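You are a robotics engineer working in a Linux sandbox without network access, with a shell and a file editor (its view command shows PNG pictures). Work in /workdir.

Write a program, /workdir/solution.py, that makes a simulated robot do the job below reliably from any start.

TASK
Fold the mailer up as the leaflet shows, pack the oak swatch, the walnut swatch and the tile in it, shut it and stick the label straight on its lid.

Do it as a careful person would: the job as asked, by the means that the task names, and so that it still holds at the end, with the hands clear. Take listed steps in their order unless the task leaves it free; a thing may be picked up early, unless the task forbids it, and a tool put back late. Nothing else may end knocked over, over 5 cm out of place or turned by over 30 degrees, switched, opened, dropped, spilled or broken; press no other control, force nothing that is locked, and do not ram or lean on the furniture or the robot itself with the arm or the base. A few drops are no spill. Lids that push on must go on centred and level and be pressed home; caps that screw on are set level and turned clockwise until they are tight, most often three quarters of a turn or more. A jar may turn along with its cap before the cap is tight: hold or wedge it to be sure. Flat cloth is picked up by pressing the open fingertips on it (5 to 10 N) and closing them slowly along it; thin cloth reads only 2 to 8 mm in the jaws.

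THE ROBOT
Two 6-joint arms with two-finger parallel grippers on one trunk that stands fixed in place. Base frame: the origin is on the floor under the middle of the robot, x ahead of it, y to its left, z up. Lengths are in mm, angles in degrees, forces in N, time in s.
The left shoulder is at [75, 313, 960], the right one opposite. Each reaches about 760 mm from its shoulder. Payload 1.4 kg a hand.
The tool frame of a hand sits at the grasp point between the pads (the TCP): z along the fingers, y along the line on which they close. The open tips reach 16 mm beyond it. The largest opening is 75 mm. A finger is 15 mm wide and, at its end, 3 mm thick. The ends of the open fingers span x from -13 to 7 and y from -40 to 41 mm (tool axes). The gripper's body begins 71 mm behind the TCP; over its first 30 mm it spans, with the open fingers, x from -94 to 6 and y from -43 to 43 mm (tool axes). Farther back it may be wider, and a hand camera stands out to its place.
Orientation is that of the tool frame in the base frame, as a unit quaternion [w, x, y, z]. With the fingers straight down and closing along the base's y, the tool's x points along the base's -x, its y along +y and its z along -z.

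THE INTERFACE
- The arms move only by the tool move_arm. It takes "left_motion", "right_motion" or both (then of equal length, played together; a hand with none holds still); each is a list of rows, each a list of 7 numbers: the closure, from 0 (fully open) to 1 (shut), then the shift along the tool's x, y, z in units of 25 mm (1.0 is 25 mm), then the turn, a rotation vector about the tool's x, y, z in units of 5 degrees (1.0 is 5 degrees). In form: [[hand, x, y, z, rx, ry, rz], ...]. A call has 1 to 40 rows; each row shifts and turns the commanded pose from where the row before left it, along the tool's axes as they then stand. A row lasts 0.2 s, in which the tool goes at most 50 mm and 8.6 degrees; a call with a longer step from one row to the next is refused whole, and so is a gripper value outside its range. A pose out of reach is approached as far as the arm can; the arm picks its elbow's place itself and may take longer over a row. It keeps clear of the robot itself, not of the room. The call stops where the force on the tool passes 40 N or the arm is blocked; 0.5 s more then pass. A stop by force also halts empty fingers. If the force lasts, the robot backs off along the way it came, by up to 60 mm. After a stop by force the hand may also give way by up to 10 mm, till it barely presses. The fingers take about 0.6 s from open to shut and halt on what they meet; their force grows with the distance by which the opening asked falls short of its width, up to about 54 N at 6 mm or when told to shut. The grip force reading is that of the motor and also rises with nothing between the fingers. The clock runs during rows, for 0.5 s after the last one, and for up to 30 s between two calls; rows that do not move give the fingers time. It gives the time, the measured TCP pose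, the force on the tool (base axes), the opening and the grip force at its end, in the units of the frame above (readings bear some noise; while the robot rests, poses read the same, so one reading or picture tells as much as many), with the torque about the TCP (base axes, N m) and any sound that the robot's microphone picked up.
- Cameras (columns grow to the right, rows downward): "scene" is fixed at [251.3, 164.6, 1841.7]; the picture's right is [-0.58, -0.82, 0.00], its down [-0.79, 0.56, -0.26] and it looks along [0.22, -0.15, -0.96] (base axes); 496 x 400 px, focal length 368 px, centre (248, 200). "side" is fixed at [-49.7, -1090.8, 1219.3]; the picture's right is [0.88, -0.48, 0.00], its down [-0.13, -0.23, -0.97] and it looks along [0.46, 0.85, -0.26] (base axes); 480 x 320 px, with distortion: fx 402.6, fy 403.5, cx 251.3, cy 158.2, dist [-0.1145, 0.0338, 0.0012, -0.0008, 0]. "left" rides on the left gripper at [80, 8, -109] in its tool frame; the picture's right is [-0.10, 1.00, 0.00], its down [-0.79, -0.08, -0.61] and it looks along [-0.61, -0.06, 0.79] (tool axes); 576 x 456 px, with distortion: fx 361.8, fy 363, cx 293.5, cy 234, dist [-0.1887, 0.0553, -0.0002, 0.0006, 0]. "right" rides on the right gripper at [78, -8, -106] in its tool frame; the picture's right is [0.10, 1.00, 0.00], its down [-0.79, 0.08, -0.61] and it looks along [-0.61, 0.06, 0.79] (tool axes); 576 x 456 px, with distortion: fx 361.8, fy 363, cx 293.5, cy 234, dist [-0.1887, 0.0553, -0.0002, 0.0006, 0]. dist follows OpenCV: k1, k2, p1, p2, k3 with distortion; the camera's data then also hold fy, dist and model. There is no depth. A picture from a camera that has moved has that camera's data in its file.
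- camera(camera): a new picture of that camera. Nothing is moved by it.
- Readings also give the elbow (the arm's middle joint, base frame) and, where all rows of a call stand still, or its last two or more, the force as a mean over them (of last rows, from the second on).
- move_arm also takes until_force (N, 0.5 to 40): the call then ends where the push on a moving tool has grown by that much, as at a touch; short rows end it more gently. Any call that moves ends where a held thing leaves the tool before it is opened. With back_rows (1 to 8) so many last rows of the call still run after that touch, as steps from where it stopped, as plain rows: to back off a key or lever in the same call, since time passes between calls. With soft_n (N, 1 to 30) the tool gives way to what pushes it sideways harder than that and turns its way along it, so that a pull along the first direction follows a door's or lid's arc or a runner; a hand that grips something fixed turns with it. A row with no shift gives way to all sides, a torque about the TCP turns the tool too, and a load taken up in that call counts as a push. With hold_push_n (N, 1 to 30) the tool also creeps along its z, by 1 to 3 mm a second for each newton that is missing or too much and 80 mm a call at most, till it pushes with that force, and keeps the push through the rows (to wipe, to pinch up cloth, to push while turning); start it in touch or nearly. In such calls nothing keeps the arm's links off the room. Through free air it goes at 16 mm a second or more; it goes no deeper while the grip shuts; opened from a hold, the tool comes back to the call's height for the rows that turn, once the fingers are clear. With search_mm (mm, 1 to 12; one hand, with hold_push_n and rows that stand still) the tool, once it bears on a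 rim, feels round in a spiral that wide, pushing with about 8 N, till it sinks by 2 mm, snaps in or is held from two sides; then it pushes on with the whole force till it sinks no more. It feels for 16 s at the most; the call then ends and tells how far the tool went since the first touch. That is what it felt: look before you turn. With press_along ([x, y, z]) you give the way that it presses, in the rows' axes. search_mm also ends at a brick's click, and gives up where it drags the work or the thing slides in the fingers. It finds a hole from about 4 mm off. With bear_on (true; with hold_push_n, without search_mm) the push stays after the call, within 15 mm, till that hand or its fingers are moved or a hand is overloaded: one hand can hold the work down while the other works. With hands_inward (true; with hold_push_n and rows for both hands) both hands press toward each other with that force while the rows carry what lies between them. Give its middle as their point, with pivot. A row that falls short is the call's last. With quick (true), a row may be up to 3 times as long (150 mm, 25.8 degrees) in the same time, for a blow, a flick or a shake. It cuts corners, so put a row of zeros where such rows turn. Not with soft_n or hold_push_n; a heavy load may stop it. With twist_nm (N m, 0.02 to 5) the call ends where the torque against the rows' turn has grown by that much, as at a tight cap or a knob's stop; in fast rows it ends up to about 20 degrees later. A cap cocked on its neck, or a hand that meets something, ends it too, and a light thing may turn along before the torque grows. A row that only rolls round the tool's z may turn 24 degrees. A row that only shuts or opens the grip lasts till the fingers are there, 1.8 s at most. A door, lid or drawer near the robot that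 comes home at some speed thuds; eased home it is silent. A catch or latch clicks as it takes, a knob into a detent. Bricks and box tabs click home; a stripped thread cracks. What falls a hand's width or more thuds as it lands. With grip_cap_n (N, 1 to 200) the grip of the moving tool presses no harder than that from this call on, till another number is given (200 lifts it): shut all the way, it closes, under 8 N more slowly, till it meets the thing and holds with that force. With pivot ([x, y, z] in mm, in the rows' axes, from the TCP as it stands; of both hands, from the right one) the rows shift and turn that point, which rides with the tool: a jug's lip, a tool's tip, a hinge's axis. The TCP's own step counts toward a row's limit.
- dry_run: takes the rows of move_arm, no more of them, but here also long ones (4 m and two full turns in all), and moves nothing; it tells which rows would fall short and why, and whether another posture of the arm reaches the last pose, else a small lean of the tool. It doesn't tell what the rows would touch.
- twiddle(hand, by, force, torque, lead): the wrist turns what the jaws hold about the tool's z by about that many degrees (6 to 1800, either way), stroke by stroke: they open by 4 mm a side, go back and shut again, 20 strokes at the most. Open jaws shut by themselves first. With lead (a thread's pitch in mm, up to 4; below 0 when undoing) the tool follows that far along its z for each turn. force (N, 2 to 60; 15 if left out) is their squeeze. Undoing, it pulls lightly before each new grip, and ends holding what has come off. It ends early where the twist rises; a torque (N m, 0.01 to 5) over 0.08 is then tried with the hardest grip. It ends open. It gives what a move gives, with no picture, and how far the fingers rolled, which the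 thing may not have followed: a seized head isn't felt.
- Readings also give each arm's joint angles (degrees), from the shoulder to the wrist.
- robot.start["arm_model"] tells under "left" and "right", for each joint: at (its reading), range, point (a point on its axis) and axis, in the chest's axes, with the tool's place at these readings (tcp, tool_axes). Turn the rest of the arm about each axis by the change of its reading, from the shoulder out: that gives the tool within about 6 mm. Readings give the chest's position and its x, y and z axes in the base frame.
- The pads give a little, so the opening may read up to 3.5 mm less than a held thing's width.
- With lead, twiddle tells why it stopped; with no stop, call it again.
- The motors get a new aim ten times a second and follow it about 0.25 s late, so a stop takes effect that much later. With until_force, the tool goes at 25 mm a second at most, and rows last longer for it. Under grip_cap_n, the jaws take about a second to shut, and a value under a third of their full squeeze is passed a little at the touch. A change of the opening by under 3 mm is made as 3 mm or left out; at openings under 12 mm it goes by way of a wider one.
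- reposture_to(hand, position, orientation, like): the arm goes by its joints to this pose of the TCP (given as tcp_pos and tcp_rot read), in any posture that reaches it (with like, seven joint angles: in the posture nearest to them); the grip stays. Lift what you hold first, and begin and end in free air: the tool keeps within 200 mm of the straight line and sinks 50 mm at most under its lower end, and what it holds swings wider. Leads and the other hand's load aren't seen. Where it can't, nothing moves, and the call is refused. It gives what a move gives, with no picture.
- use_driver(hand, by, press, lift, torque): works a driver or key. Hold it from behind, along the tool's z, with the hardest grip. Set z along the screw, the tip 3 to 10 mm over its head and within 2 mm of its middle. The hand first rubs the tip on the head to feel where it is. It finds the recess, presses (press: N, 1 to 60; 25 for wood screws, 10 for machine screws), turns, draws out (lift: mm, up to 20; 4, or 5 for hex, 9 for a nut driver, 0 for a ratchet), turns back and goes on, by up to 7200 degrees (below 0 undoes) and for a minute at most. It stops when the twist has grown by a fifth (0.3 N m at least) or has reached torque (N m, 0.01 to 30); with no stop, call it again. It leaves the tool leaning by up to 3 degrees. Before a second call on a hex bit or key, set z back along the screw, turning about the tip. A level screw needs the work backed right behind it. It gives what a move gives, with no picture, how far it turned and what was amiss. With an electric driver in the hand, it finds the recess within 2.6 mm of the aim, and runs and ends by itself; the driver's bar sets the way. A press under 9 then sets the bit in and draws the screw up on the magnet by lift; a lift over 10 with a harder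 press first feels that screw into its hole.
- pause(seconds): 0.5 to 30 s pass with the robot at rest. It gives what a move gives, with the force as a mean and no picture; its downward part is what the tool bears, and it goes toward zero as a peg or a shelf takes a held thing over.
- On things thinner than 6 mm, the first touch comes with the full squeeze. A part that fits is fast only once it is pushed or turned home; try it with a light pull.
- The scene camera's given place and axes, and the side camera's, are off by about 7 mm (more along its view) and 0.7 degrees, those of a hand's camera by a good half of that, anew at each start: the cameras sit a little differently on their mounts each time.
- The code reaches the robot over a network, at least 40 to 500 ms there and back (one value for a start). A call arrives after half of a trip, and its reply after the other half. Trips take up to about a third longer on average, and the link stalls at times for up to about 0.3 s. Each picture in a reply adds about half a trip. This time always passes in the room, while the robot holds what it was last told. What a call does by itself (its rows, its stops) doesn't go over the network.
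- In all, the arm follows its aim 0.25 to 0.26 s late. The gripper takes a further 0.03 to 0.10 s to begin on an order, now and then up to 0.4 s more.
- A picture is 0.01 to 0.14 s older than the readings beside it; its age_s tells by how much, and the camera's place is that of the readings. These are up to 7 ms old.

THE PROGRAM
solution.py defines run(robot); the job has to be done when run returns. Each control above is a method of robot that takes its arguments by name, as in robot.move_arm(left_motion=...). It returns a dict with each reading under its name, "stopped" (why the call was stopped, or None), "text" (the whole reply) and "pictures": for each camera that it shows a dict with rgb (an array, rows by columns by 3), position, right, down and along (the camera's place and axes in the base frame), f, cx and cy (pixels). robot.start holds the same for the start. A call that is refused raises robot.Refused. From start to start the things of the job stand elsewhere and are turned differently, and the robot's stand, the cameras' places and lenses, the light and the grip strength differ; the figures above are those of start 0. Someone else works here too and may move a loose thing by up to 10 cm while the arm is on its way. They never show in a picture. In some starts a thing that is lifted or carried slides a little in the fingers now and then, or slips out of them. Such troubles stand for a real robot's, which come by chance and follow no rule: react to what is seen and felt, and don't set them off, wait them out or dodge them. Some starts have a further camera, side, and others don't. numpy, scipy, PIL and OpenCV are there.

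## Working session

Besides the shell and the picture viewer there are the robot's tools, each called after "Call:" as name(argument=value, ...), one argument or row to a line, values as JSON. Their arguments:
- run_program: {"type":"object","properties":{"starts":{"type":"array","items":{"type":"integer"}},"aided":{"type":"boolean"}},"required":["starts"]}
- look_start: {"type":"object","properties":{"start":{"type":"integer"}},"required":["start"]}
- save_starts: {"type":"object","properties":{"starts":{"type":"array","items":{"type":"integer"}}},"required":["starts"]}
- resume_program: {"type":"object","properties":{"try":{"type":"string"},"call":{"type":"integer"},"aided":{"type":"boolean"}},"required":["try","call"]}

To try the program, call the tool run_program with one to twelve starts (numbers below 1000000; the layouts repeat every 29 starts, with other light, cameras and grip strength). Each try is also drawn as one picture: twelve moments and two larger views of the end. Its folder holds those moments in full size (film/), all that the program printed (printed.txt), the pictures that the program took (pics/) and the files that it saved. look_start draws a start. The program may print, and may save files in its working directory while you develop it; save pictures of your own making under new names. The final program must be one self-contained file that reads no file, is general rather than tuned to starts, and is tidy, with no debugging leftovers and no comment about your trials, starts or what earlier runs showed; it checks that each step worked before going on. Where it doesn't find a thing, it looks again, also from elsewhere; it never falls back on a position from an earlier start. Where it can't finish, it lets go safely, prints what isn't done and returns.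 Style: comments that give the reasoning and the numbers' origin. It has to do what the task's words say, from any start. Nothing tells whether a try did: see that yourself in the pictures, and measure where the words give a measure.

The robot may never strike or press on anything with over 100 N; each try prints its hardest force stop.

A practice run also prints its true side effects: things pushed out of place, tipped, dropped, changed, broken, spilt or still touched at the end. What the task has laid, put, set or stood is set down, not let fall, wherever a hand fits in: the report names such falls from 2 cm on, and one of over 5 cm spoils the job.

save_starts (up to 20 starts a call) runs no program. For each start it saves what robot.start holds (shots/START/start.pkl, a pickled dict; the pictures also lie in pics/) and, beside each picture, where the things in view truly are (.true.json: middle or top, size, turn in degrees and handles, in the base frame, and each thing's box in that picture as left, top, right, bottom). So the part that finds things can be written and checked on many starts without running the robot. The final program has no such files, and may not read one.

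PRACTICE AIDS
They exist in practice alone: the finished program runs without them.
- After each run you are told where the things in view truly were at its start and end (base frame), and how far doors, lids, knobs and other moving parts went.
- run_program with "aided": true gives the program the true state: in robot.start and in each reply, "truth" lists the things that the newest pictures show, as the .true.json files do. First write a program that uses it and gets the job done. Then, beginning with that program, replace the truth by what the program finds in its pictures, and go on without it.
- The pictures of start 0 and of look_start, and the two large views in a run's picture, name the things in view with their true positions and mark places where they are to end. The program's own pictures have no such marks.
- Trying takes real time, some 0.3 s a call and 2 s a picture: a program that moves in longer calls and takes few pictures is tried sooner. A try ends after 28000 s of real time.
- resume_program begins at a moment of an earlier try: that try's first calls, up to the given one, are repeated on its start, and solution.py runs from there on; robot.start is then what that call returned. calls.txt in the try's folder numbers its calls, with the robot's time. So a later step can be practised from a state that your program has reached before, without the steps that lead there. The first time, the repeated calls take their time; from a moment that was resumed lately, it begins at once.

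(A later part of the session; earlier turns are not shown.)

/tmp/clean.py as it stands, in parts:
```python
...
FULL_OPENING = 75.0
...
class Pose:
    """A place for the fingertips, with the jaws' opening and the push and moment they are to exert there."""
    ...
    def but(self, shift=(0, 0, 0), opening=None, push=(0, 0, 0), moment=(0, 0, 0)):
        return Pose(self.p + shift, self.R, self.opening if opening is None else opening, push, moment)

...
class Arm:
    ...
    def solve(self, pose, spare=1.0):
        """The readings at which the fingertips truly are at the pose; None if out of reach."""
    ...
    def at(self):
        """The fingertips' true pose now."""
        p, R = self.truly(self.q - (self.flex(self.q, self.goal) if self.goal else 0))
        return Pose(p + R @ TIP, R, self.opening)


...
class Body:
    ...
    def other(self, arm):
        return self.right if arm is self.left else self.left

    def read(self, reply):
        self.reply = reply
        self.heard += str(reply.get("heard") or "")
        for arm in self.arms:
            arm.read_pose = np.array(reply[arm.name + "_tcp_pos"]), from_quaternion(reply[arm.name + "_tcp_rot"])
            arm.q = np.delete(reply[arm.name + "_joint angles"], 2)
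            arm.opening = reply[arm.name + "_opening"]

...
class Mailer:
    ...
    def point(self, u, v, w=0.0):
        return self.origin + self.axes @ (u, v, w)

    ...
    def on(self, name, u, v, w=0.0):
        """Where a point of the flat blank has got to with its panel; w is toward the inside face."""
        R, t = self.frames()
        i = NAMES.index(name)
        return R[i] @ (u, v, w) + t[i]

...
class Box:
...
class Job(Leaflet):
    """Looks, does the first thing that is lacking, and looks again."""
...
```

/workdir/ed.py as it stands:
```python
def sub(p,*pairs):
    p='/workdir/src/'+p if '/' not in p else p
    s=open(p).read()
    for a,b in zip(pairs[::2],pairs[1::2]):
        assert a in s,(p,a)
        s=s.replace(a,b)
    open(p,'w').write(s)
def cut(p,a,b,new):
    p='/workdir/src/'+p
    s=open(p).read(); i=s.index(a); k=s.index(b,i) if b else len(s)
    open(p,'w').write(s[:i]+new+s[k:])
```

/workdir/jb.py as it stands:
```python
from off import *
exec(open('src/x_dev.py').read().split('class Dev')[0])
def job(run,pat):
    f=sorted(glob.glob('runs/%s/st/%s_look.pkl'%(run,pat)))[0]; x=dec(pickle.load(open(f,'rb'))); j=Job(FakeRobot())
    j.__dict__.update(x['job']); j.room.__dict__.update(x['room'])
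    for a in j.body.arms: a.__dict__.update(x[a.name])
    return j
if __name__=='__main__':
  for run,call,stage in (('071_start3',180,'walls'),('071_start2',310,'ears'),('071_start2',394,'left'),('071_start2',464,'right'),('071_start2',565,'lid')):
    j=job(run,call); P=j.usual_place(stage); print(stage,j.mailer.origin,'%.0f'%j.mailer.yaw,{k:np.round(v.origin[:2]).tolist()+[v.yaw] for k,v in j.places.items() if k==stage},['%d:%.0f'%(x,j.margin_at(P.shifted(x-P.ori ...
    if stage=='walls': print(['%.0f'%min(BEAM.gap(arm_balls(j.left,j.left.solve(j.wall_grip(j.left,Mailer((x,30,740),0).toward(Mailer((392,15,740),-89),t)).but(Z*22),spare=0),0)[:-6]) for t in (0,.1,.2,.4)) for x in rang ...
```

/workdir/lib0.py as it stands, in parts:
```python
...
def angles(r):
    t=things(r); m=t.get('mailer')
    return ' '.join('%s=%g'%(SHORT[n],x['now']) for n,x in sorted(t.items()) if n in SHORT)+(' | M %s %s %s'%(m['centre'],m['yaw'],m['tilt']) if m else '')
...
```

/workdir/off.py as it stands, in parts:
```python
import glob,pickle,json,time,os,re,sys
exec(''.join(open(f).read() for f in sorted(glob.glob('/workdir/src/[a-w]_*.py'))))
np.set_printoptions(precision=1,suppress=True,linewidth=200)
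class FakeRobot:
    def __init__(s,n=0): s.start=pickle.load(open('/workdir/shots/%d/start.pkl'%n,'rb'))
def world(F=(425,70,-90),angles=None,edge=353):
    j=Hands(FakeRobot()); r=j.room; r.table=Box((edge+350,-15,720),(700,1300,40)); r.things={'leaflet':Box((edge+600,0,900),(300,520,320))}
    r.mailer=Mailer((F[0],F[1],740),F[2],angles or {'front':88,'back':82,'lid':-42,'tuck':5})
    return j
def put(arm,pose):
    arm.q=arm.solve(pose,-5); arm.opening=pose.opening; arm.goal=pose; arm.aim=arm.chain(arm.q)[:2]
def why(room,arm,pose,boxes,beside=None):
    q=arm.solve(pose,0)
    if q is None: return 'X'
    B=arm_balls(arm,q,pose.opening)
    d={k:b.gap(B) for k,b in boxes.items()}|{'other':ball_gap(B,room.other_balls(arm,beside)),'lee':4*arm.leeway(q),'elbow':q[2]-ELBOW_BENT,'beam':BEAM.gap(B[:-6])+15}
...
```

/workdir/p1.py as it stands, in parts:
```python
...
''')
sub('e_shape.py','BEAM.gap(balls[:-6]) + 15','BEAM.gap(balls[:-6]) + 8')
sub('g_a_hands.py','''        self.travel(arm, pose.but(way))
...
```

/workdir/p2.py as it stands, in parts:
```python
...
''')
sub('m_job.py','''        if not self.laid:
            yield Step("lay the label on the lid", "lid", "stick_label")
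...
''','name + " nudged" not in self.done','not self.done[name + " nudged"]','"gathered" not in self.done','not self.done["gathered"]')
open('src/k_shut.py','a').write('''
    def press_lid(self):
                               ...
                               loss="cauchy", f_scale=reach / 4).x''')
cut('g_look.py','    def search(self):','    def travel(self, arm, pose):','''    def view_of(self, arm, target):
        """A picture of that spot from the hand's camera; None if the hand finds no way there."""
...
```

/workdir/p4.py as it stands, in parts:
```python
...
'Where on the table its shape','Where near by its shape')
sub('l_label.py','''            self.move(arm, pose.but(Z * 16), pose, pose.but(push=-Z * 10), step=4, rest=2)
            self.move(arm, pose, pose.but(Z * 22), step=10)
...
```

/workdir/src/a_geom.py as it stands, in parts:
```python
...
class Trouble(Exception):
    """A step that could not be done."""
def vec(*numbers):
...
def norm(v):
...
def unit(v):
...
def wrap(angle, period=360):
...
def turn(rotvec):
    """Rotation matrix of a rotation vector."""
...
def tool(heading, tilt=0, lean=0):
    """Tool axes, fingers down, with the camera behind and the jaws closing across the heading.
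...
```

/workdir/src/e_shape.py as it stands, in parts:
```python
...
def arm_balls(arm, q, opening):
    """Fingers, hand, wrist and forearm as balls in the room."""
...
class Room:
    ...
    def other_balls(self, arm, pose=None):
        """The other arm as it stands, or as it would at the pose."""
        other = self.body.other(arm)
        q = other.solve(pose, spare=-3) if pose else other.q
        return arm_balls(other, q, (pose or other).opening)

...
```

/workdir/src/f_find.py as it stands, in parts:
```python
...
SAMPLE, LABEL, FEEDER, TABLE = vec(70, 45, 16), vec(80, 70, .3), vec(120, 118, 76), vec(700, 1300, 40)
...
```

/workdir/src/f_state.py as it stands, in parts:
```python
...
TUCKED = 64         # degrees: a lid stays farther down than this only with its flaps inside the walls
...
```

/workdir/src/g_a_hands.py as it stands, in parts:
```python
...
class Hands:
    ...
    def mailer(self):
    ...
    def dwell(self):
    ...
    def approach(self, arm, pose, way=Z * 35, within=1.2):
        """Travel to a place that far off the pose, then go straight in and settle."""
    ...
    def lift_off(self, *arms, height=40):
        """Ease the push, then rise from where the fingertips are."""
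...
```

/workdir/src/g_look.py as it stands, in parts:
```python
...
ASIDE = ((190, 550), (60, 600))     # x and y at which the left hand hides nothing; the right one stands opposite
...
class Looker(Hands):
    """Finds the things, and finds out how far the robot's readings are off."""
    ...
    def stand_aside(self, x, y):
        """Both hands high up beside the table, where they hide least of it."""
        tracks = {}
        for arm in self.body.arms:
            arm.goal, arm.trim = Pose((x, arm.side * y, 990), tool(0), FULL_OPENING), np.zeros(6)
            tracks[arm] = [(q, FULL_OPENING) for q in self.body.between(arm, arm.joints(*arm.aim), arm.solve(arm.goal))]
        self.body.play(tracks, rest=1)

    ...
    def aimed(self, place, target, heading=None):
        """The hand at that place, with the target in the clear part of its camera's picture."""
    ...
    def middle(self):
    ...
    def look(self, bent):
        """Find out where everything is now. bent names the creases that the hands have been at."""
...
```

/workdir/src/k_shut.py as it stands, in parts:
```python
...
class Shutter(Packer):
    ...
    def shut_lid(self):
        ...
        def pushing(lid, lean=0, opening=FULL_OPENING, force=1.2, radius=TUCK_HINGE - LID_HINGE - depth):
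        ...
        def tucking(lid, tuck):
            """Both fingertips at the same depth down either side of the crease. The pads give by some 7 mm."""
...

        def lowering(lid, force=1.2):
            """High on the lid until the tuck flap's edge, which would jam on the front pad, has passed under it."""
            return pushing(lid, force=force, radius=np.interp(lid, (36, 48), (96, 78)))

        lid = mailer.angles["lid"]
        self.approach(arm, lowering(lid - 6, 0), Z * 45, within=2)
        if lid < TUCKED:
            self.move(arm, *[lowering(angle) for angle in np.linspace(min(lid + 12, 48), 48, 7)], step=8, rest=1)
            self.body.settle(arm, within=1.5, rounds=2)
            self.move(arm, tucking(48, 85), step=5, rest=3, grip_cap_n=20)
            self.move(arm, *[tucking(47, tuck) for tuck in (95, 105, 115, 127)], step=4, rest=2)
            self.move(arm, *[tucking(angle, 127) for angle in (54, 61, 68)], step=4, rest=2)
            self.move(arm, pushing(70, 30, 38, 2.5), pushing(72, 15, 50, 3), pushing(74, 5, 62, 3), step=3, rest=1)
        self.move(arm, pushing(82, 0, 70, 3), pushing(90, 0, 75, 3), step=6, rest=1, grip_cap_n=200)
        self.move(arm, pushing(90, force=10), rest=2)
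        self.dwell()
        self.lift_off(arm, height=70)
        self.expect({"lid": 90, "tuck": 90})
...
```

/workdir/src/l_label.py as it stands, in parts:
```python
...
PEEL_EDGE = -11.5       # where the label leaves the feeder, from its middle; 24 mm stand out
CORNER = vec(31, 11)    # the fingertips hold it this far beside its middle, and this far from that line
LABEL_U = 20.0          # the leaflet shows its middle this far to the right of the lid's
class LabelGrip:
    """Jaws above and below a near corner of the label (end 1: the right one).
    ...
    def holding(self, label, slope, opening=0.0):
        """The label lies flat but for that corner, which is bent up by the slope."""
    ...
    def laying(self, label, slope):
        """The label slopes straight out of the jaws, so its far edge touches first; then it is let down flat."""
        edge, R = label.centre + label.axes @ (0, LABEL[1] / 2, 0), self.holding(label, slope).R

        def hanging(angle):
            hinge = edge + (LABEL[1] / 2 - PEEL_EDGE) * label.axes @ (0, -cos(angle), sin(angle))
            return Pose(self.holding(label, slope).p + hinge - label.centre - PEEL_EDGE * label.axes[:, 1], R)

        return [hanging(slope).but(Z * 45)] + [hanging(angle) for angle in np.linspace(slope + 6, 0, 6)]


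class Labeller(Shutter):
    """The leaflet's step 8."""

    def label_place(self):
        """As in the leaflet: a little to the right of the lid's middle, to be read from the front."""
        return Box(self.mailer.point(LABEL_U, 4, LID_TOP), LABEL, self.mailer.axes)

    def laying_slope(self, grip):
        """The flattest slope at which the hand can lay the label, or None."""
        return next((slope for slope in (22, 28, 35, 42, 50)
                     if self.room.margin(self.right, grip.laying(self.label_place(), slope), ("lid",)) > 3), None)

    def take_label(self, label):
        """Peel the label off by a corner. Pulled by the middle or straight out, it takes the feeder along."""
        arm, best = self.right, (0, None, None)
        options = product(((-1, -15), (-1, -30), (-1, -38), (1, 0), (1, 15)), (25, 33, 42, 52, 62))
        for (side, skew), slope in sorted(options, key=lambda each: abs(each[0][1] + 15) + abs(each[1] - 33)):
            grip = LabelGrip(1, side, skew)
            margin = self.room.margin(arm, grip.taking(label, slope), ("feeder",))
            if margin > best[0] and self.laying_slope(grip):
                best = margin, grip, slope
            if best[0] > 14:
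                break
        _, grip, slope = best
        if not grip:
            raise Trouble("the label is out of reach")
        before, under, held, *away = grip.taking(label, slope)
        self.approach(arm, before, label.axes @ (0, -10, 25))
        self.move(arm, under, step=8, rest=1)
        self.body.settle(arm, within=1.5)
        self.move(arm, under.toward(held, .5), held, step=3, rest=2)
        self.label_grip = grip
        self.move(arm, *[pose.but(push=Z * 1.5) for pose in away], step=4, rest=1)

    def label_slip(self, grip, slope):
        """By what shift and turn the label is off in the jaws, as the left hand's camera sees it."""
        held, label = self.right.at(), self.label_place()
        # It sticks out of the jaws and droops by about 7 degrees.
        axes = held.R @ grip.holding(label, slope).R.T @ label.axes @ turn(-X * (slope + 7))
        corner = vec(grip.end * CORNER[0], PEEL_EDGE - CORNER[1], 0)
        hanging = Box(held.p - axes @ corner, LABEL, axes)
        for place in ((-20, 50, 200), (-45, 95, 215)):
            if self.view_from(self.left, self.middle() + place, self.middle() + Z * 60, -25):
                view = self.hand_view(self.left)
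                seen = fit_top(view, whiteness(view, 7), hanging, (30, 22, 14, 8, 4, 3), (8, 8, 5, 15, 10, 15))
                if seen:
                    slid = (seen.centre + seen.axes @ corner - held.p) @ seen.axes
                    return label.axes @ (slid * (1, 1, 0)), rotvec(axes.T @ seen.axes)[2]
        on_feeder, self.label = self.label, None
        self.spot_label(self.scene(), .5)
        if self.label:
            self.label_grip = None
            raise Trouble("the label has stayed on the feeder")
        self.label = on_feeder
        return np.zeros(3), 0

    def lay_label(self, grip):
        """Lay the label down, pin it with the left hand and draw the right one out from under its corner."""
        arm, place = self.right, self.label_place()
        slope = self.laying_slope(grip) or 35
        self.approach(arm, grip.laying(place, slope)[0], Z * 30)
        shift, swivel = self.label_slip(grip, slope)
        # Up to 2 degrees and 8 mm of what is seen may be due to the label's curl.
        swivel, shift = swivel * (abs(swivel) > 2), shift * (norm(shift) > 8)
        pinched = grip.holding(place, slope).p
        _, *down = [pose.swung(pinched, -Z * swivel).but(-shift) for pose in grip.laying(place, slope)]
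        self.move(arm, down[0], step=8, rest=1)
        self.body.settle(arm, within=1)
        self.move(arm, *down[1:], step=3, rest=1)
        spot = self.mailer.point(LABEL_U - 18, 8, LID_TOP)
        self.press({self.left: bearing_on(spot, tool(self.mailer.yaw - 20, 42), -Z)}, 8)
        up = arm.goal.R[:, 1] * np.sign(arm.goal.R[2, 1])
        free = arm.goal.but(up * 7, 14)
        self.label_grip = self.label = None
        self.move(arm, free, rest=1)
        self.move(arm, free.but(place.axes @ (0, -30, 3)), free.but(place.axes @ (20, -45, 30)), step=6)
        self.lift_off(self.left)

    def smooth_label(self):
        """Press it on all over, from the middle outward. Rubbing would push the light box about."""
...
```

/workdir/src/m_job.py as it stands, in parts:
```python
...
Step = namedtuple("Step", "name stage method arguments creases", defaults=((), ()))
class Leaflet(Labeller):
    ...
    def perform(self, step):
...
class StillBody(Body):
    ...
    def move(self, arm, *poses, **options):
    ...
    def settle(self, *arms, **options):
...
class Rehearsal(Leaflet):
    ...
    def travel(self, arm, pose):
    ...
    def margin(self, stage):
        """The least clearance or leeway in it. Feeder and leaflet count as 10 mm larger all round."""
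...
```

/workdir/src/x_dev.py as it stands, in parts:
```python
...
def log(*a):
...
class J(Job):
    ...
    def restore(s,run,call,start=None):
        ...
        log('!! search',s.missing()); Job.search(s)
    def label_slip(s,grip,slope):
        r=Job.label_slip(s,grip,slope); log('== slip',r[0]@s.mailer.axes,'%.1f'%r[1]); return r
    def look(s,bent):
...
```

View /tmp/m.png

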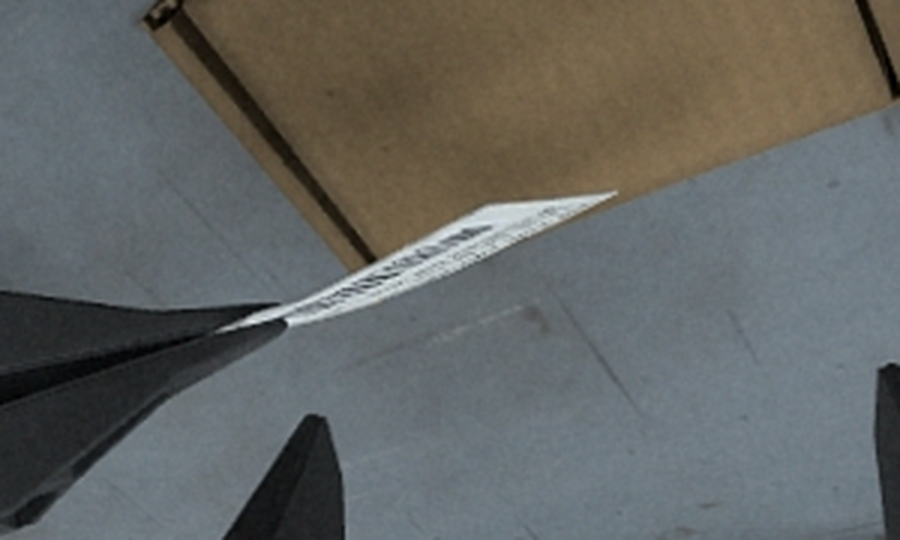

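```bash
cd /workdir; cat > q2.py <<'E'
from jb import *
for run,call in (('092_start1009',842),('090_start100','8??'),('090_start103','8??')):
  try: j=job(run,call)
  except IndexError: continue
  print(run,j.mailer.origin,j.mailer.yaw)
  for skew,slope in ((-15,22),(-38,50)):
    g=LabelGrip(1,-1,skew); lab=j.label_place(); P=g.laying(lab,slope)[0]
    if j.right.solve(P) is None: continue
    put(j.right,P); axes=lab.axes@turn(-X*(slope+7)); c=P.p-axes@vec(CORNER[0],PEEL_EDGE-CORNER[1],0)
    out=[]
    for off,h in (((-20,50,200),-25),((60,60,190),-60),((90,60,180),-75),((120,50,170),-90),((120,90,150),-90),((150,60,150),-110),((100,20,190),-110)):
        pose=j.aimed(j.middle()+off,c,h); eye=pose.p+pose.R@(80,8,-125)
        out.append('%.0f/%.0f d%.0f'%(j.room.margin(j.left,[pose]),np.degrees(np.arccos(unit(eye-c)@axes[:,2])),norm(eye-c)))
    print(slope,np.round(c-j.middle()),' | '.join(out))
E
python3 q2.py
```

```text
092_start1009 [373.1  17.6 742.5] -86.94656770768144
22 [ -9. -20.  91.] 63/63 d266 | -inf/49 d275 | -inf/51 d281 | -inf/53 d288 | -inf/67 d295 | -inf/61 d306 | -inf/39 d285
50 [  0. -20. 105.] 69/92 d254 | 8/64 d259 | -inf/57 d265 | -inf/50 d271 | -inf/65 d281 | -inf/52 d291 | -inf/35 d268
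090_start100 [402.8  11.6 742. ] 269.2824693635458
22 [-10. -20.  91.] 35/64 d265 | -inf/51 d275 | -inf/52 d282 | -inf/54 d288 | -inf/68 d295 | -inf/62 d307 | -inf/41 d285
50 [ -1. -20. 105.] 34/94 d254 | -inf/66 d260 | -inf/60 d266 | -inf/53 d272 | -inf/68 d281 | -inf/55 d292 | -inf/38 d269
090_start103 [382.6  15.9 738.7] -85.92883650963184
22 [ -8. -21.  91.] 60/63 d266 | -inf/49 d275 | -inf/50 d281 | -inf/52 d287 | -inf/66 d295 | -inf/61 d306 | -inf/39 d284
50 [  1. -20. 105.] 70/92 d255 | 2/63 d259 | -inf/56 d265 | -inf/50 d271 | -inf/64 d281 | -inf/51 d291 | -inf/34 d268
```

```bash
cd /workdir; cat > q2.py <<'E'
from jb import *
for run,call in (('092_start1009',842),('090_start100','8??')):
  j=job(run,call); lab=j.label_place(); put(j.left,j.aimed(vec(330,260,980),j.middle()))
  for side,skew in ((-1,-15),(-1,-30),(-1,-38),(1,0),(1,15)):
    g=LabelGrip(1,side,skew); out=[]
    for slope in (5,12,22):
        out.append(' '.join('%.0f'%j.room.margin(j.right,[g.laying(lab,slope)[0].but((a,0,z))]) for z in (20,) for a in (0,40,80,120)))
    print(side,skew,j.laying_slope(g),' | '.join(out))
  g=LabelGrip(1,-1,-38)
  for slope,a in ((22,40),(12,80),(22,80)):
    P=g.laying(lab,slope)[0].but((a,0,20))
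    if j.right.solve(P) is None: continue
    put(j.right,P); axes=lab.axes@turn(-X*(slope+7)); c=P.p-axes@vec(CORNER[0],PEEL_EDGE-CORNER[1],0); out=[]
    for off,h in (((-20,70,130),-25),((-20,70,100),-25),((-45,95,130),-25),((0,70,110),-45),((20,70,100),-55)):
        pose=j.aimed(c+off,c,h); eye=pose.p+pose.R@(80,8,-125)
        out.append('%.0f/%.0f d%.0f'%(j.room.margin(j.left,[pose]),np.degrees(np.arccos(unit(eye-c)@axes[:,2])),norm(eye-c)))
    print(slope,a,np.round(c-j.middle()),' | '.join(out))
E
python3 q2.py
```

```text
-1 -15 28 -inf -inf -inf -inf | -inf -inf 12 33 | 36 47 56 63
-1 -30 35 -inf -inf -inf -inf | -inf -inf -inf 23 | 45 63 63 63
-1 -38 50 -inf -inf -inf -inf | -inf -inf -inf 26 | 35 58 62 63
1 0 22 12 18 27 25 | 42 44 45 43 | 82 69 71 70
1 15 28 -inf -inf -inf 1 | 37 43 42 42 | 80 68 68 67
22 40 [ 31. -20. 111.] 38/60 d286 | 61/69 d259 | 65/70 d304 | 38/60 d267 | 27/57 d259
22 80 [ 71. -20. 111.] 22/60 d286 | 49/69 d259 | 55/70 d304 | 20/60 d267 | -inf/57 d259
-1 -15 28 -inf -inf -inf -11 | 11 5 -1 -12 | 26 5 -1 -12
-1 -30 35 -inf -inf -inf -0 | -inf -1 -1 -1 | 23 -1 -1 -1
-1 -38 None -inf -inf -inf -1 | -inf 1 -1 -1 | 20 1 -1 -1
1 0 22 18 18 -1 -12 | 30 18 -1 -13 | 28 15 -0 -23
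1 15 22 -inf 7 -0 -13 | 29 14 -1 -13 | 27 14 -1 -15
22 40 [ 30. -20. 111.] 29/62 d286 | 43/70 d259 | 59/71 d304 | 29/61 d267 | 12/58 d259
12 80 [ 69. -20. 105.] 10/54 d286 | 43/62 d259 | 50/63 d304 | 7/55 d267 | -inf/54 d259
22 80 [ 70. -20. 111.] 4/62 d286 | 41/70 d259 | 48/71 d304 | 0/61 d267 | -inf/58 d259
```

```bash
cd /workdir; cat > p5.py <<'E'
from ed import *
sub('l_label.py','''        return [hanging(slope).but(Z * 45)] + [hanging(angle) for angle in np.linspace(slope + 6, 0, 6)]
''','''        return [hanging(slope).but(Z * 45)] + [hanging(angle) for angle in np.linspace(slope + 6, 0, 6)]

    def leaving(self, label, slope):
        """The jaws part, and the lower finger draws out from under the corner."""
        held = self.holding(label, slope)
        free = held.but(7 * held.R[:, 1] * np.sign(held.R[2, 1]), 14)
        return [free, free.but(label.axes @ (0, -30, 3)), free.but(label.axes @ (20, -45, 30))]
''','''    def laying_slope(self, grip):
        """The flattest slope at which the hand can lay the label, or None."""
        return next((slope for slope in (22, 28, 35, 42, 50)
                     if self.room.margin(self.right, grip.laying(self.label_place(), slope), ("lid",)) > 3), None)
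''','''    def laying_slope(self, grip, place):
        """The flattest slope at which the hand can lay the label there and get away, or None."""
        return next((slope for slope in (22, 28, 35, 42, 50, 58)
                     if self.room.margin(self.right, grip.laying(place, slope), ("lid",)) > 3
                     and self.room.margin(self.right, grip.leaving(place, slope), boxes={}) > 3), None)
''','''            if margin > best[0] and self.laying_slope(grip):''','''            if margin > best[0] and self.laying_slope(grip, self.label_place()):''',
'''    def label_slip(self, grip, slope):
        """By what shift and turn the label is off in the jaws, as the left hand's camera sees it."""
        held, label = self.right.at(), self.label_place()
''','''    def label_slip(self, grip):
        """By what shift and turn the label is off in the jaws, as the left hand's camera sees it."""
        # Sloping any more than this, the label would be seen edge on.
        label, slope = self.label_place(), 22
        self.travel(self.right, grip.laying(label, slope)[0].but(Z * 25))
        held = self.right.at()
''')
cut('l_label.py','''        arm, place = self.right, self.label_place()
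        slope = self.laying_slope(grip) or 35''','''        spot = self.mailer.point(LABEL_U - 18''','''        arm, place = self.right, self.label_place()
        shift, swivel = self.label_slip(grip)
        # Up to 3 degrees and 8 mm of what is seen may be due to the label's curl.
        back, corner = turn(-Z * swivel * (abs(swivel) > 3)), grip.holding(place, 0).p
        place = Box(corner + back @ (place.centre - corner) - shift * (norm(shift) > 8), LABEL, back @ place.axes)
        slope = self.laying_slope(grip, place)
        if not slope:
            raise Trouble("the lid is out of the right hand's reach")
        over, *down = grip.laying(place, slope)
        self.travel(arm, over)
        self.move(arm, down[0], step=8, rest=1)
        self.body.settle(arm, within=1)
        self.move(arm, *down[1:], step=3, rest=1)
''')
cut('l_label.py','''        up = arm.goal.R[:, 1] * np.sign''','''        self.lift_off(self.left)

    def smooth''','''        free, *away = grip.leaving(place, slope)
        self.label_grip = self.label = None
        self.move(arm, free, rest=1)
        self.move(arm, *away, step=6)
''')
sub('m_job.py','def label_slip(self, grip, slope):','def label_slip(self, grip):')
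sub('x_dev.py','''def label_slip(s,grip,slope):
        r=Job.label_slip(s,grip,slope)''','''def label_slip(s,grip):
        r=Job.label_slip(s,grip)''')
E
cat ed.py; python3 p5.py; sed -n 98,126p src/l_label.py
cat > q2.py <<'E'
from jb import *
for d in sorted(glob.glob('runs/09[02]_start*')):
  run=d[5:]; L=re.findall(r'>> #(\d+) lay the label',open(d+'/log.txt').read())
  if not L: continue
  j=job(run,int(L[0])); lab=j.label_place()
  print(run,np.round(j.mailer.origin[:2]),'%.0f'%wrap(j.mailer.yaw),[(j.laying_slope(g,lab),'%.0f'%j.room.margin(j.right,[g.laying(lab,22)[0].but(Z*25)])) for g in [LabelGrip(1,*x) for x in ((-1,-15),(-1,-30),(-1,-38),(1,0),(1,15))]])
E
python3 q2.py
```

```text
def sub(p,*pairs):
    p='/workdir/src/'+p if '/' not in p else p
    s=open(p).read()
    for a,b in zip(pairs[::2],pairs[1::2]):
        assert a in s,(p,a)
        s=s.replace(a,b)
    open(p,'w').write(s)
def cut(p,a,b,new):
    p='/workdir/src/'+p
    s=open(p).read(); i=s.index(a); k=s.index(b,i) if b else len(s)
    open(p,'w').write(s[:i]+new+s[k:])
                if seen:
                    slid = (seen.centre + seen.axes @ corner - held.p) @ seen.axes
                    return label.axes @ (slid * (1, 1, 0)), rotvec(axes.T @ seen.axes)[2]
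        on_feeder, self.label = self.label, None
        self.spot_label(self.scene(), .5)
        if self.label:
            self.label_grip = None
            raise Trouble("the label has stayed on the feeder")
        self.label = on_feeder
        return np.zeros(3), 0

    def lay_label(self, grip):
        """Lay the label down, pin it with the left hand and draw the right one out from under its corner."""
        arm, place = self.right, self.label_place()
        shift, swivel = self.label_slip(grip)
        # Up to 3 degrees and 8 mm of what is seen may be due to the label's curl.
        back, corner = turn(-Z * swivel * (abs(swivel) > 3)), grip.holding(place, 0).p
        place = Box(corner + back @ (place.centre - corner) - shift * (norm(shift) > 8), LABEL, back @ place.axes)
        slope = self.laying_slope(grip, place)
        if not slope:
            raise Trouble("the lid is out of the right hand's reach")
        over, *down = grip.laying(place, slope)
        self.travel(arm, over)
        self.move(arm, down[0], step=8, rest=1)
        self.body.settle(arm, within=1)
        self.move(arm, *down[1:], step=3, rest=1)
        spot = self.mailer.point(LABEL_U - 18, 8, LID_TOP)
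        self.press({self.left: bearing_on(spot, tool(self.mailer.yaw - 20, 42), -Z)}, 8)
        free, *away = grip.leaving(place, slope)
090_start100 [396.  13.] -89 [(28, '35'), (35, '56'), (50, '62'), (22, '87'), (22, '85')]
090_start101 [393.   5.] -88 [(28, '49'), (35, '54'), (50, '56'), (22, '87'), (22, '85')]
090_start102 [392.  17.] -88 [(28, '50'), (35, '65'), (50, '70'), (28, '87'), (22, '85')]
090_start103 [383.  16.] -86 [(28, '42'), (35, '57'), (50, '57'), (28, '81'), (28, '82')]
090_start104 [383.   1.] -87 [(28, '39'), (42, '42'), (50, '39'), (22, '84'), (28, '80')]
090_start105 [388.  15.] -87 [(28, '47'), (35, '60'), (50, '67'), (22, '87'), (22, '85')]
090_start106 [388.   8.] -87 [(28, '59'), (35, '56'), (50, '56'), (22, '87'), (22, '85')]
090_start107 [388.  -6.] -86 [(28, '47'), (35, '53'), (50, '62'), (22, '87'), (22, '85')]
090_start108 [390.  22.] -87 [(28, '45'), (35, '63'), (50, '69'), (22, '87'), (22, '85')]
090_start109 [388.  16.] -87 [(28, '71'), (35, '67'), (50, '70'), (22, '87'), (22, '85')]
092_start1009 [373.  18.] -87 [(28, '36'), (35, '45'), (50, '43'), (22, '87'), (28, '82')]Traceback (most recent call last):
  File "/workdir/q2.py", line 3, in <module>
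    run=d[5:]; L=re.findall(r'>> #(\d+) lay the label',open(d+'/log.txt').read())
                                                       ~~~~^^^^^^^^^^^^^^
FileNotFoundError: [Errno 2] No such file or directory: 'runs/092_start1013/log.txt'
```

```bash
cd /workdir; python3 - <<'E'
from ed import *
sub('l_label.py','''        over, *down = grip.laying(place, slope)
        self.travel(arm, over)
        self.move(arm, down[0], step=8, rest=1)
''','''        over, *down = grip.laying(place, slope)
        self.move(arm, over, down[0], step=8, rest=1)
''')
E
for r in 092_start1009 090_start108; do grep -A13 '>> .*shut the lid' runs/$r/log.txt | cut -c1-175 | sed 's/F=[0-9]* B=[0-9]* //; s/[LR][FB]e[=~][0-9]* //g; s/[LR][oti][=~][0-9]* //g'; done; sed -n 1,62p src/c_model.py
```

```text
>> #817 shut the lid
#819 settled l [ -8.  40. 205.] e[ 1. -0. -1.] F[0. 1. 1.] o75 F~90 B=90 lid=-8 tuck=81 Rw=94 Lw=93 | 396 21 74
#820 approach l [ -8.  40. 160.] e[ 1.  0. -1.] F[1. 2. 0.] o75 F~90 B=90 lid=-8 tuck=81 Rw=94 Lw=93 | 396 21 7
#820 settled l [ -8.  40. 160.] e[ 1.  0. -1.] F[1. 2. 0.] o75 F~90 B=90 lid=-8 tuck=81 Rw=94 Lw=93 | 396 21 74
#821 shut_lid l [ -7. -36. 126.] e[1. 2. 6.] F[-1.  1.  2.] o75 F=90 B~90 lid=37 tuck=81 Rw=94 Lw=93 | 386 21 7
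#823 settled l [ -8. -38. 119.] e[ 1.  0. -1.] F[-0. -0.  2.] o75 F=90 B~90 lid=42 tuck=81 Rw=94 Lw=93 | 386 21
#824 shut_lid l [ -8. -31. 115.] e[ 1. -6. -4.] F[-0.  0.  2.] o50 lid=46 tuck=100 Rw=94 Lw=93 | 383 
#825 shut_lid l [ -9. -24. 106.] e[ -1. -10.  -9.] F[3. 1. 3.] o26 lid=53 tuck=142 Rw=94 Lw=93 | 384 
#826 shut_lid l [ -8. -35.  80.] e[ 0. -7. -5.] F[ 1. -1.  4.] o26 lid=72 tuck=142 Rw=94 Lw=93 | 384 
#827 shut_lid l [ -9. -50.  81.] e[-0. -2. -6.] F[-1. -0.  1.] o62 lid=76 tuck=101 Rw=94 Lw=93 | 383 
#828 shut_lid l [ -8. -56.  67.] e[ 1.  2. -1.] F[1. 0. 4.] o75 lid=90 tuck=90 Rw~94 Lw=93 | 383 22 7
#829 shut_lid l [ -8. -55.  66.] e[ 1.  3. -2.] F[ 0.  1. 12.] o75 lid=91 tuck=88 Rw~94 Lw=93 | 383 2
#831 lift_off l [ -9. -55. 132.] e[-1. -0. -4.] F[ 0.  1. -1.] o75 lid=91 tuck=89 Rw~94 Lw=93 | 383 2
look shut_lid lid=92 tuck=85 Rw=90 Lw=90 | 373 18 0 y-87 off [ -0.5 -14. ] 4.1
>> #742 shut the lid
#744 settled l [ -9.  42. 207.] e[-1.  2.  1.] F[-2. -3. -1.] o75 F~90 B=90 lid=-8 tuck=83 Rw=92 Lw=92 | 399 21
#745 approach l [-10.  43. 161.] e[-1.  2.  1.] F[1. 1. 2.] o75 F~90 B=90 lid=-8 tuck=83 Rw=92 Lw=92 | 399 21 7
#747 settled l [ -9.  40. 159.] e[-0. -0. -1.] F[-1.  1.  0.] o75 F~90 B=90 lid=-8 tuck=83 Rw=92 Lw=92 | 399 21
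#748 shut_lid l [ -7. -37. 127.] e[2. 1. 7.] F[1. 1. 3.] o75 F=90 B~90 lid=38 tuck=83 Rw=92 Lw=92 | 393 21 741 
#750 settled l [ -7. -38. 119.] e[ 1.  0. -2.] F[-1.  1.  1.] o75 F=90 B~90 lid=44 tuck=83 Rw=92 Lw=92 | 393 21
#751 shut_lid l [ -7. -30. 118.] e[ 1. -5. -1.] F[-2. -3.  1.] o50 lid=45 tuck=97 Rw=92 Lw=92 | 389 2
!! #752 stopped stopped in row 6 (left hand): the held thing left the tool; the commanded pose is now the measured one
#753 carry_on l [ -9. -22. 109.] e[-1. -8. -6.] F[1. 0. 3.] o24 r [279. -74. 237.] e[-1.  1. -1.] F[-1.  0. -0.] o75 Lt
#753 shut_lid l [ -9. -22. 109.] e[-1. -8. -6.] F[1. 0. 3.] o24 lid=52 tuck=141 Rw=92 Lw=92 | 393 22 
#754 shut_lid l [ -9. -33.  83.] e[-1. -6. -3.] F[-0. -1.  2.] o24 lid=72 tuck=139 Rw=92 Lw=92 | 393 
#755 shut_lid l [ -9. -51.  82.] e[-1. -3. -4.] F[-1.  0.  2.] o62 lid=75 tuck=101 Rw=92 Lw=92 | 392 
#756 shut_lid l [ -8. -58.  68.] e[ 1. -0.  0.] F[0. 1. 4.] o75 lid=89 tuck=90 Rw=91 Lw=92 | 391 23 7
#757 shut_lid l [ -9. -57.  67.] e[-0.  1. -2.] F[ 3.  2. 12.] o75 lid=91 tuck=88 Rw~91 Lw=92 | 391 2

# ---------------------------------------------------------------- the mailer
# Its own axes, from the middle of its floor: u to the right as seen from the front wall, v toward
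# the lid, w up. The die-cut outline was traced from close pictures of the flat blank.

CARD = 2.6                      # thickness
HALF_LENGTH, HALF_WIDTH, WALL = 93.3, 56.5, 63.2       # between the creases
EAR_HINGE, WING_HINGE, LID_HINGE, TUCK_HINGE = 90.0, 82.0, 119.7, 229.3
SIDE_EDGE, TUCK_EDGE = 225.0, 286.0
RIM_SPACING = 5.0               # of the points that stand for its outline


def both_halves(right_half):
    return right_half + [(-u, v) for u, v in reversed(right_half)]


def panels():
    """name: (parent, a point of its crease, the flat direction away from that crease, outline)"""
    found = {
        "floor": (None, (0, 0), (0, 1), both_halves([(93.3, -56.5), (93.3, 56.5)])),
        "front": ("floor", (0, -56.5), (0, -1),
                  both_halves([(0.1, -109), (5, -110.3), (8.7, -114), (10, -119), (90, -119), (90, -56.5)])),
        "back": ("floor", (0, 56.5), (0, 1), both_halves([(90, 56.5), (90, 119.7)])),
        "lid": ("back", (0, LID_HINGE), (0, 1), both_halves([(82, LID_HINGE), (82, TUCK_HINGE)])),
        "tuck": ("lid", (0, TUCK_HINGE), (0, 1),
                 both_halves([(77, TUCK_HINGE), (77, 265), (74, 275), (66, 283), (55, 286)])),
    }
    ear = [(90, 59.5), (142, 59.5), (142, 102), (118, 116), (90, 117.5)]
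    for side, s in (("right", 1), ("left", -1)):
        for name, parent, crease, outline in (
                ("front ear", "front", 90, [(u, -v) for u, v in ear]),
                ("back ear", "back", 90, ear),
                ("outer", "floor", 93.3, [(93.3, -57), (156.4, -57), (156.4, 57), (93.3, 57)]),
                ("top", side + " outer", 156.4, [(156.4, -55), (163.1, -55), (163.1, 55), (156.4, 55)]),
                ("inner", side + " top", 163.1,
                 [(163.1, -53.5), (225, -50.5), (225, -39), (227, -39), (227, -19), (225, -19), (225, 19),
                  (227, 19), (227, 39), (225, 39), (225, 50.5), (163.1, 53.5)]),
                ("wing", "lid", 82, [(82, 122), (98, 128), (112, 138), (124, 152), (136, 170), (137, 204),
                                     (82, 223)])):
            found[side + " " + name] = (parent, (s * crease, 0), (s, 0), [(s * u, v) for u, v in outline])
    return found


PANELS = panels()
NAMES = list(PANELS)
CREASES = NAMES[1:]


def panel_map():
    """Which panel each square millimetre of the flat blank belongs to (-1: none)."""
    grid = np.full((440, 480), -1, np.int16)
    for i, name in enumerate(NAMES):
        corners = np.round((np.array(PANELS[name][3]) + (240, 130)) * 16).astype(np.int32)
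        cv2.fillPoly(grid, [corners], i, shift=4)
    return grid


def outline_points():
    """Points along each panel's rim: their panel, flat place and outward direction."""
    owner, places, normals = [], [], []
    for i, name in enumerate(NAMES):
        corners = np.array(PANELS[name][3], float)
```

```bash
cd /workdir; for r in 094_start1015 095_start1015; do echo $r; cat runs/$r/log.txt | cut -c1-220 | sed 's/F=[0-9]* B=[0-9]* //; s/[LR][FB]e[=~][0-9]* //g; s/[LR][ti][=~][0-9]* //g' | head -16; done; cat e48.py; sed -n 750,770p runs/091_start1015/calls.txt | tr '\n' ';'; ls runs/091_start1015/pics/*.png | xargs -n1 basename | awk -F_ '$1>735 && $1<790' | tr '\n' ' '
```

```text
094_start1015
left [-2.7 -0.4 -1.2]
right [-1.3  0.9  1. ]
look fold_tuck lid=-4 tuck=80 Ro=90 Rw=91 Lo=90 Lw=94 | 392 6 0 y277 off [ 5.3 -6.1] 4.8
>> #767 shut the lid
#769 settled l [ -8.  34. 205.] e[ 1. -2. -2.] F[-0. -1.  0.] o75 F~90 B=90 Ro~90 Lo=90 lid=-4 tuck=80 Rw=91 Lw=94 | 386 11 741 y-83 t0
#770 approach l [ -7.  37. 163.] e[2. 0. 1.] F[-0.  0.  1.] o75 F~90 B=90 Ro~90 Lo=90 lid=-4 tuck=80 Rw=91 Lw=94 | 386 11 741 y-83 t0
#770 settled l [ -7.  37. 163.] e[2. 0. 1.] F[-0.  0.  1.] o75 F~90 B=90 Ro~90 Lo=90 lid=-4 tuck=80 Rw=91 Lw=94 | 386 11 741 y-83 t0
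#771 shut_lid l [ -7. -37. 125.] e[1. 2. 5.] F[-1.  0.  2.] o75 Ro~90 Lo~90 lid=36 tuck=80 Rw=91 Lw=94 | 375 10 741 y-83 t0
#773 settled l [ -8. -37. 118.] e[ 0.  1. -2.] F[1. 1. 3.] o75 Ro~90 Lo~90 lid=41 tuck=83 Rw=91 Lw=94 | 375 10 741 y-83 t0
#774 shut_lid l [ -9. -30. 115.] e[-1. -5. -4.] F[4. 3. 2.] o49 Ro~90 Lo~90 lid=47 tuck=99 Rw=90 Lw=94 | 374 9 741 y-83 t0
#775 shut_lid l [ -9. -24. 106.] e[-1. -9. -8.] F[-1. -1.  2.] o28 Ro~90 Lo=90 lid=54 tuck=133 Rw=90 Lw=94 | 379 11 741 y-84 t0
!! #776 stopped stopped in row 1 (left hand): the held thing left the tool; the commanded pose is now the measured one
#777 carry_on l [ -6. -24.  81.] e[ 2.  3. -4.] F[ 0. -1.  4.] o25 r [256. -95. 238.] e[-0.  0.  0.] F[1. 0. 0.] o75 Ro~90 Lo=90 lid=72 tuck=136 Rw=90 Lw=94 |
#777 shut_lid l [ -6. -24.  81.] e[ 2.  3. -4.] F[ 0. -1.  4.] o25 Ro~90 Lo=90 lid=72 tuck=136 Rw=90 Lw=94 | 389 10 741 y-81 t0
#778 shut_lid l [ -9. -38.  78.] e[-1. 10. -9.] F[0. 0. 2.] o62 Ro~90 Lo=90 lid=78 tuck=100 Rw=90 Lw=94 | 387 11 741 y-81 t0
#779 shut_lid l [ -8. -44.  64.] e[ 1. 14. -4.] F[-1.  0.  6.] o75 Ro~90 Lo=90 lid=91 tuck=88 Rw=90 Lw=94 | 387 11 741 y-81 t0
095_start1015
start Lo=90 lid=8 tuck=130 Rw=90 Lw=94 | 345 -8 741 y-77 t0 stopped in row 6 (left hand): the held thing left the tool; the commanded pose is now the measured one [370.4, 21.0, 870.1] 49.2 [-0
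Lo=90 lid=8 tuck=130 Rw=90 Lw=94 | 345 -8 741 y-77 t0
Lo=90 lid=8 tuck=130 Rw=90 Lw=94 | 345 -8 741 y-77 t0
def run(robot):
    d=Dev(robot); log('start',d.state(),robot.start.get('stopped'),robot.start['left_tcp_pos'],robot.start['left_opening'],robot.start['left_ft_force'])
    for cam in ('scene','right'):
        r=d.camera(camera=cam); log(d.state()); cv2.imwrite('my_%s.png'%cam,np.asarray(r['pictures'][cam]['rgb'])[...,::-1])
750 1617.4 s camera;751 1624.2 s move_arm;752 1624.4 s camera;753 1627.2 s move_arm;754 1629.8 s move_arm;755 1630.0 s camera;756 1632.8 s move_arm;757 1644.8 s move_arm;758 1645.0 s camera;759 1647.2 s move_arm;760 1648.5 s move_arm;761 1649.6 s move_arm;762 1653.8 s move_arm;763 1655.0 s move_arm;764 1656.2 s move_arm;765 1659.5 s move_arm;766 1660.8 s move_arm;767 1662.5 s move_arm;768 1664.5 s move_arm;769 1665.9 s move_arm;770 1669.0 s move_arm;737_right.png 740_scene.png 764_scene.png 765_left.png 766_right.png 768_left.png 771_right.png 774_scene.png 
```

```bash
cd /workdir; grep -n "TUCKED" src/*.py; python3 - <<'E'
from ed import *
cut('k_shut.py','''        def lowering(lid, force=1.2):''','''            self.body.settle(arm, within=1.5, rounds=2)
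            self.move(arm, tucking(48, 85)''','''        def lowering(lid, force=1.2):
            """High on the lid it takes least force, and the tuck flap's edge passes clear of the front pad."""
            return pushing(lid, force=force, radius=97)

        lid = mailer.angles["lid"]
        self.approach(arm, lowering(lid - 6, 0), Z * 45, within=2)
        if lid < TUCKED:
            # In one go the crease would resist enough to drag the light box along; in stages it has time to yield.
            for angle in (16, 27, 38, 48):
                if angle > lid:
                    self.move(arm, lowering(angle), step=5)
                    self.dwell()
            self.move(arm, pushing(48), step=4, rest=1)
''')
sub('g_look.py','tool(0), FULL_OPENING), np.zeros(6)','tool(0, 8), FULL_OPENING), np.zeros(6)')
sub('e_shape.py','''        q = other.solve(pose, spare=-3) if pose else other.q
        return arm_balls(other, q, (pose or other).opening)''','''        q = other.solve(pose, spare=-3) if pose else None
        return arm_balls(other, other.q, other.opening) if q is None else arm_balls(other, q, pose.opening)''')
E
cat > e49.py <<'E'
def run(robot):
    j=J(robot).restore('092',727); j.body.read(robot.start); j.robot.n=756
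    j.look(["lid","tuck"])
    j.perform(Step("shut the lid", "lid", "shut_lid", (), ["lid", "tuck"])); j.look(["lid","tuck"])
E
./mk.sh e49.py; cat > q2.py <<'E'
from off import *
for n in (0,):
    j=Looker(FakeRobot(n))
    for x,y in ASIDE:
        for t in (0,8,15):
            print(x,y,t,[np.round(a.solve(Pose((x,a.side*y,990),tool(0,t)),-9)) for a in j.body.arms][0], end=' | ')
        print([np.round(a.solve(Pose((x,a.side*y,990),tool(-a.side*h,t)),-9)) for a in j.body.arms for h,t in ((-30,10),)][0])
E
python3 q2.py; grep -n "^def tool" -A6 src/a_geom.py
```

```text
src/f_state.py:12:TUCKED = 64         # degrees: a lid stays farther down than this only with its flaps inside the walls
src/f_state.py:116:    low, high = (-84, TUCKED) if name == "lid" else (-12, 101 if name in ("front", "back") or "outer" in name else 141)
src/f_state.py:124:        elif name == "lid" and angle >= TUCKED:
src/f_state.py:148:    inside = ["tuck", "left wing", "right wing"] if mailer.angles["lid"] >= TUCKED else []
src/k_shut.py:119:        if lid < TUCKED:
190 550 0 [-54.   8.  90.  82.  91. -54.] | 190 550 8 [-58.   4.  94.  79.  84. -58.] | 190 550 15 [-62.   0.  97.  76.  78. -61.] | [-60.   3.  95.  74.  86. -30.]
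60 600 0 [-80.   7.  90.  82.  91. -80.] | 60 600 8 [-85.   6.  90.  82.  83. -85.] | 60 600 15 [-90.   6.  90.  83.  76. -90.] | [-87.   6.  90.  78.  83. -57.]
77:def tool(heading, tilt=0, lean=0):
78-    """Tool axes, fingers down, with the camera behind and the jaws closing across the heading.
79-
80-    tilt swings the tips toward the heading, lean swings them to its left (along the jaws)."""
81-    return turn(Z * heading) @ turn(X * lean) @ turn(-Y * tilt) @ np.diag([-1.0, 1.0, -1.0])
82-
```

Call:
resume_program(
  try="091_start1015",
  call=756,
  aided=true,
)

```text
start 1015: the program ran to its end; ended at 1753 s after 45 calls; force stops 0; side effects: none; picture: runs/096_start1015/film.png
truly, at the start (base frame, mm): mailer middle [438.0, -2.0, 741.0], turned -88.0 degrees; oak swatch middle [640.0, 194.0, 748.0], turned 129.0 degrees; mailer inside top [442.0, -2.0, 743.0], turned -88.0 degrees; walnut swatch middle [683.0, 360.0, 748.0], turned 10.0 degrees; tile middle [446.0, 298.0, 748.0], turned 61.0 degrees; label middle [642.0, -330.0, 815.0], turned -105.0 degrees; mailer front wall middle [350.0, -5.0, 741.0], turned to -0.0 degrees (shut 90.0, open 0.0); mailer right front ear middle [355.0, -120.0, 741.0], turned to -0.0 degrees (shut 90.0, open 0.0); mailer left front ear middle [348.0, 110.0, 741.0], turned to -0.0 degrees (shut 90.0, open 0.0); mailer right outer wall middle [442.0, -127.0, 741.0], turned to -0.0 degrees (shut 90.0, open 0.0); mailer right wall top middle [443.0, -162.0, 741.0], turned to 0.0 degrees (shut 90.0, open 0.0); mailer right inner wall middle [444.0, -196.0, 741.0], turned to 0.0 degrees (shut 90.0, open 0.0); mailer left outer wall middle [434.0, 123.0, 741.0], turned to -0.0 degrees (shut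 90.0, open 0.0); mailer back wall middle [526.0, 0.0, 741.0], turned to -0.0 degrees (shut 90.0, open 0.0); mailer left wall top middle [433.0, 157.0, 741.0], turned to 0.0 degrees (shut 90.0, open 0.0); mailer right back ear middle [528.0, -115.0, 741.0], turned to 0.0 degrees (shut 90.0, open 0.0)
truly, at the end (base frame, mm): mailer middle [388.0, 11.0, 741.0], turned -82.0 degrees; oak swatch middle [388.0, 62.0, 751.0], turned -175.0 degrees; tile middle [398.0, 13.0, 751.0], turned 10.0 degrees; label middle [642.0, -330.0, 815.0], turned -105.0 degrees; mailer left wall top middle [375.0, 101.0, 805.0], turned to 82.5 degrees (shut 90.0, open 0.0); mailer right wall top middle [401.0, -78.0, 804.0], turned to 91.2 degrees (shut 90.0, open 0.0); mailer left outer wall middle [374.0, 104.0, 773.0], turned to 89.6 degrees (shut 90.0, open 0.0); mailer left inner wall middle [375.0, 97.0, 774.0], turned to 96.8 degrees (shut 90.0, open 0.0); mailer left lid wing middle [377.0, 91.0, 779.0], turned to 93.6 degrees (shut 90.0, open 0.0); mailer right outer wall middle [401.0, -81.0, 773.0], turned to 89.6 degrees (shut 90.0, open 0.0); mailer right lid wing middle [400.0, -69.0, 779.0], turned to 90.5 degrees (shut 90.0, open 0.0); mailer right inner wall middle [400.0, -74.0, 773.0], turned to 88.2 degrees (shut 90.0, open 0.0); mailer lid middle [388.0, 11.0, 802.0], turned to 91.2 degrees (shut 90.0, open 0.0); mailer front wall middle [331.0, 3.0, 773.0], turned to 89.2 degrees (shut 90.0, open 0.0); mailer tuck flap middle [334.0, 4.0, 772.0], turned to 88.4 degrees (shut 90.0, open 0.0); mailer back wall middle [443.0, 19.0, 773.0], turned to 91.2 degrees (shut 90.0, open 0.0)
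truly, parts that move: mailer front wall turns from 90 (shut) to 0 (open) degrees: -0 at the start, -0 to 90.2 on the way, 89.2 at the end; mailer right front ear turns from 90 (shut) to 0 (open) degrees: -0 at the start, -0 to 89.5 on the way, 89.5 at the end; mailer left front ear turns from 90 (shut) to 0 (open) degrees: -0 at the start, -0 to -0 on the way, -0 at the end; mailer right outer wall turns from 90 (shut) to 0 (open) degrees: -0 at the start, -0 to 89.6 on the way, 89.6 at the end; mailer right wall top turns from 90 (shut) to 0 (open) degrees: 0 at the start, 0 to 91.3 on the way, 91.2 at the end; mailer right inner wall turns from 90 (shut) to 0 (open) degrees: 0 at the start, 0 to 88.2 on the way, 88.2 at the end; mailer left outer wall turns from 90 (shut) to 0 (open) degrees: -0 at the start, -0 to 89.6 on the way, 89.6 at the end; mailer back wall turns from 90 (shut) to 0 (open) degrees: -0 at the start, -0 to 91.2 on the way, 91.2 at the end
```

```bash
cd /workdir; cat > lgs.sh <<'E'
#!/bin/bash
# shut-lid part of a log, short
for r in "$@"; do echo $r; sed -n '/>> .*shut the lid/,/^look/p' runs/$r/log.txt | sed 's/F[=~][0-9]* //; s/B[=~][0-9]* //; s/[LR][FB]e[=~][0-9]* //g; s/[LR][otiw][=~][0-9]* //g; s/ r \[.*o[0-9]* / /; s/\. / /g; s/\.\]/]/g; s/  */ /g; s/ 741//; s/ t0//' | cut -c1-110; done
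E
chmod +x lgs.sh; ./lgs.sh 096_start1015; grep -n "def pause" -A3 src/x_dev.py
```

```text
096_start1015
>> #767 shut the lid
#769 settled l [ -7 36 207] e[ 1 -1 -1] F[-1 -2 -1] o75 lid=-4 tuck=80 | 386 11 y-83
#770 approach l [ -6 38 167] e[3 2 4] F[-0 1 1] o75 lid=-4 tuck=80 | 386 11 y-83
#772 settled l [ -9 37 161] e[-1 0 -1] F[2 2 0] o75 lid=-4 tuck=80 | 386 11 y-83
#773 shut_lid l [-12 -7 161] e[-3 -1 -0] F[-1 -1 0] o75 lid=13 tuck=80 | 386 11 743 y-83 t2
#775 shut_lid l [-11 -23 154] e[-2 1 -1] F[2 4 1] o75 lid=24 tuck=80 | 385 11 742 y-83 t1
#777 shut_lid l [-11 -38 145] e[-3 2 1] F[1 2 0] o75 lid=34 tuck=80 | 385 11 742 y-83 t2
#779 shut_lid l [-11 -48 135] e[-3 4 2] F[3 4 1] o75 lid=43 tuck=80 | 385 11 742 y-83 t1
#781 shut_lid l [-10 -36 124] e[-1 2 4] F[-0 -1 1] o75 lid=44 tuck=80 | 385 11 y-82
#782 settled l [ -9 -36 120] e[-0 1 0] F[-2 0 2] o75 lid=45 tuck=80 | 385 11 y-82
#783 shut_lid l [ -8 -27 118] e[ 0 -2 -1] F[-3 -4 1] o49 lid=48 tuck=85 | 384 11 y-82
#784 shut_lid l [ -7 -26 111] e[ 2 -11 -4] F[3 2 4] o26 lid=55 tuck=120 | 384 11 y-82
#785 shut_lid l [ -6 -34 84] e[ 3 -7 -2] F[-1 -1 2] o26 lid=72 tuck=116 | 388 11 y-82
#786 shut_lid l [ -8 -47 84] e[ 0 1 -3] F[-3 -3 3] o63 lid=75 tuck=102 | 388 11 y-82
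#787 shut_lid l [ -8 -53 69] e[1 5 0] F[1 1 3] o73 lid=88 tuck=92 | 388 11 y-82
#788 shut_lid l [ -8 -52 66] e[ 0 5 -2] F[ 0 0 10] o73 lid=91 tuck=88 | 388 11 y-82
#790 lift_off l [-11 -59 136] e[-2 -7 -1] F[-0 1 -2] o73 lid=91 tuck=88 | 388 11 y-82
look shut_lid lid=93 tuck=85 | 393 6 0 y278 off [-0.1 1.2] 0.8
```

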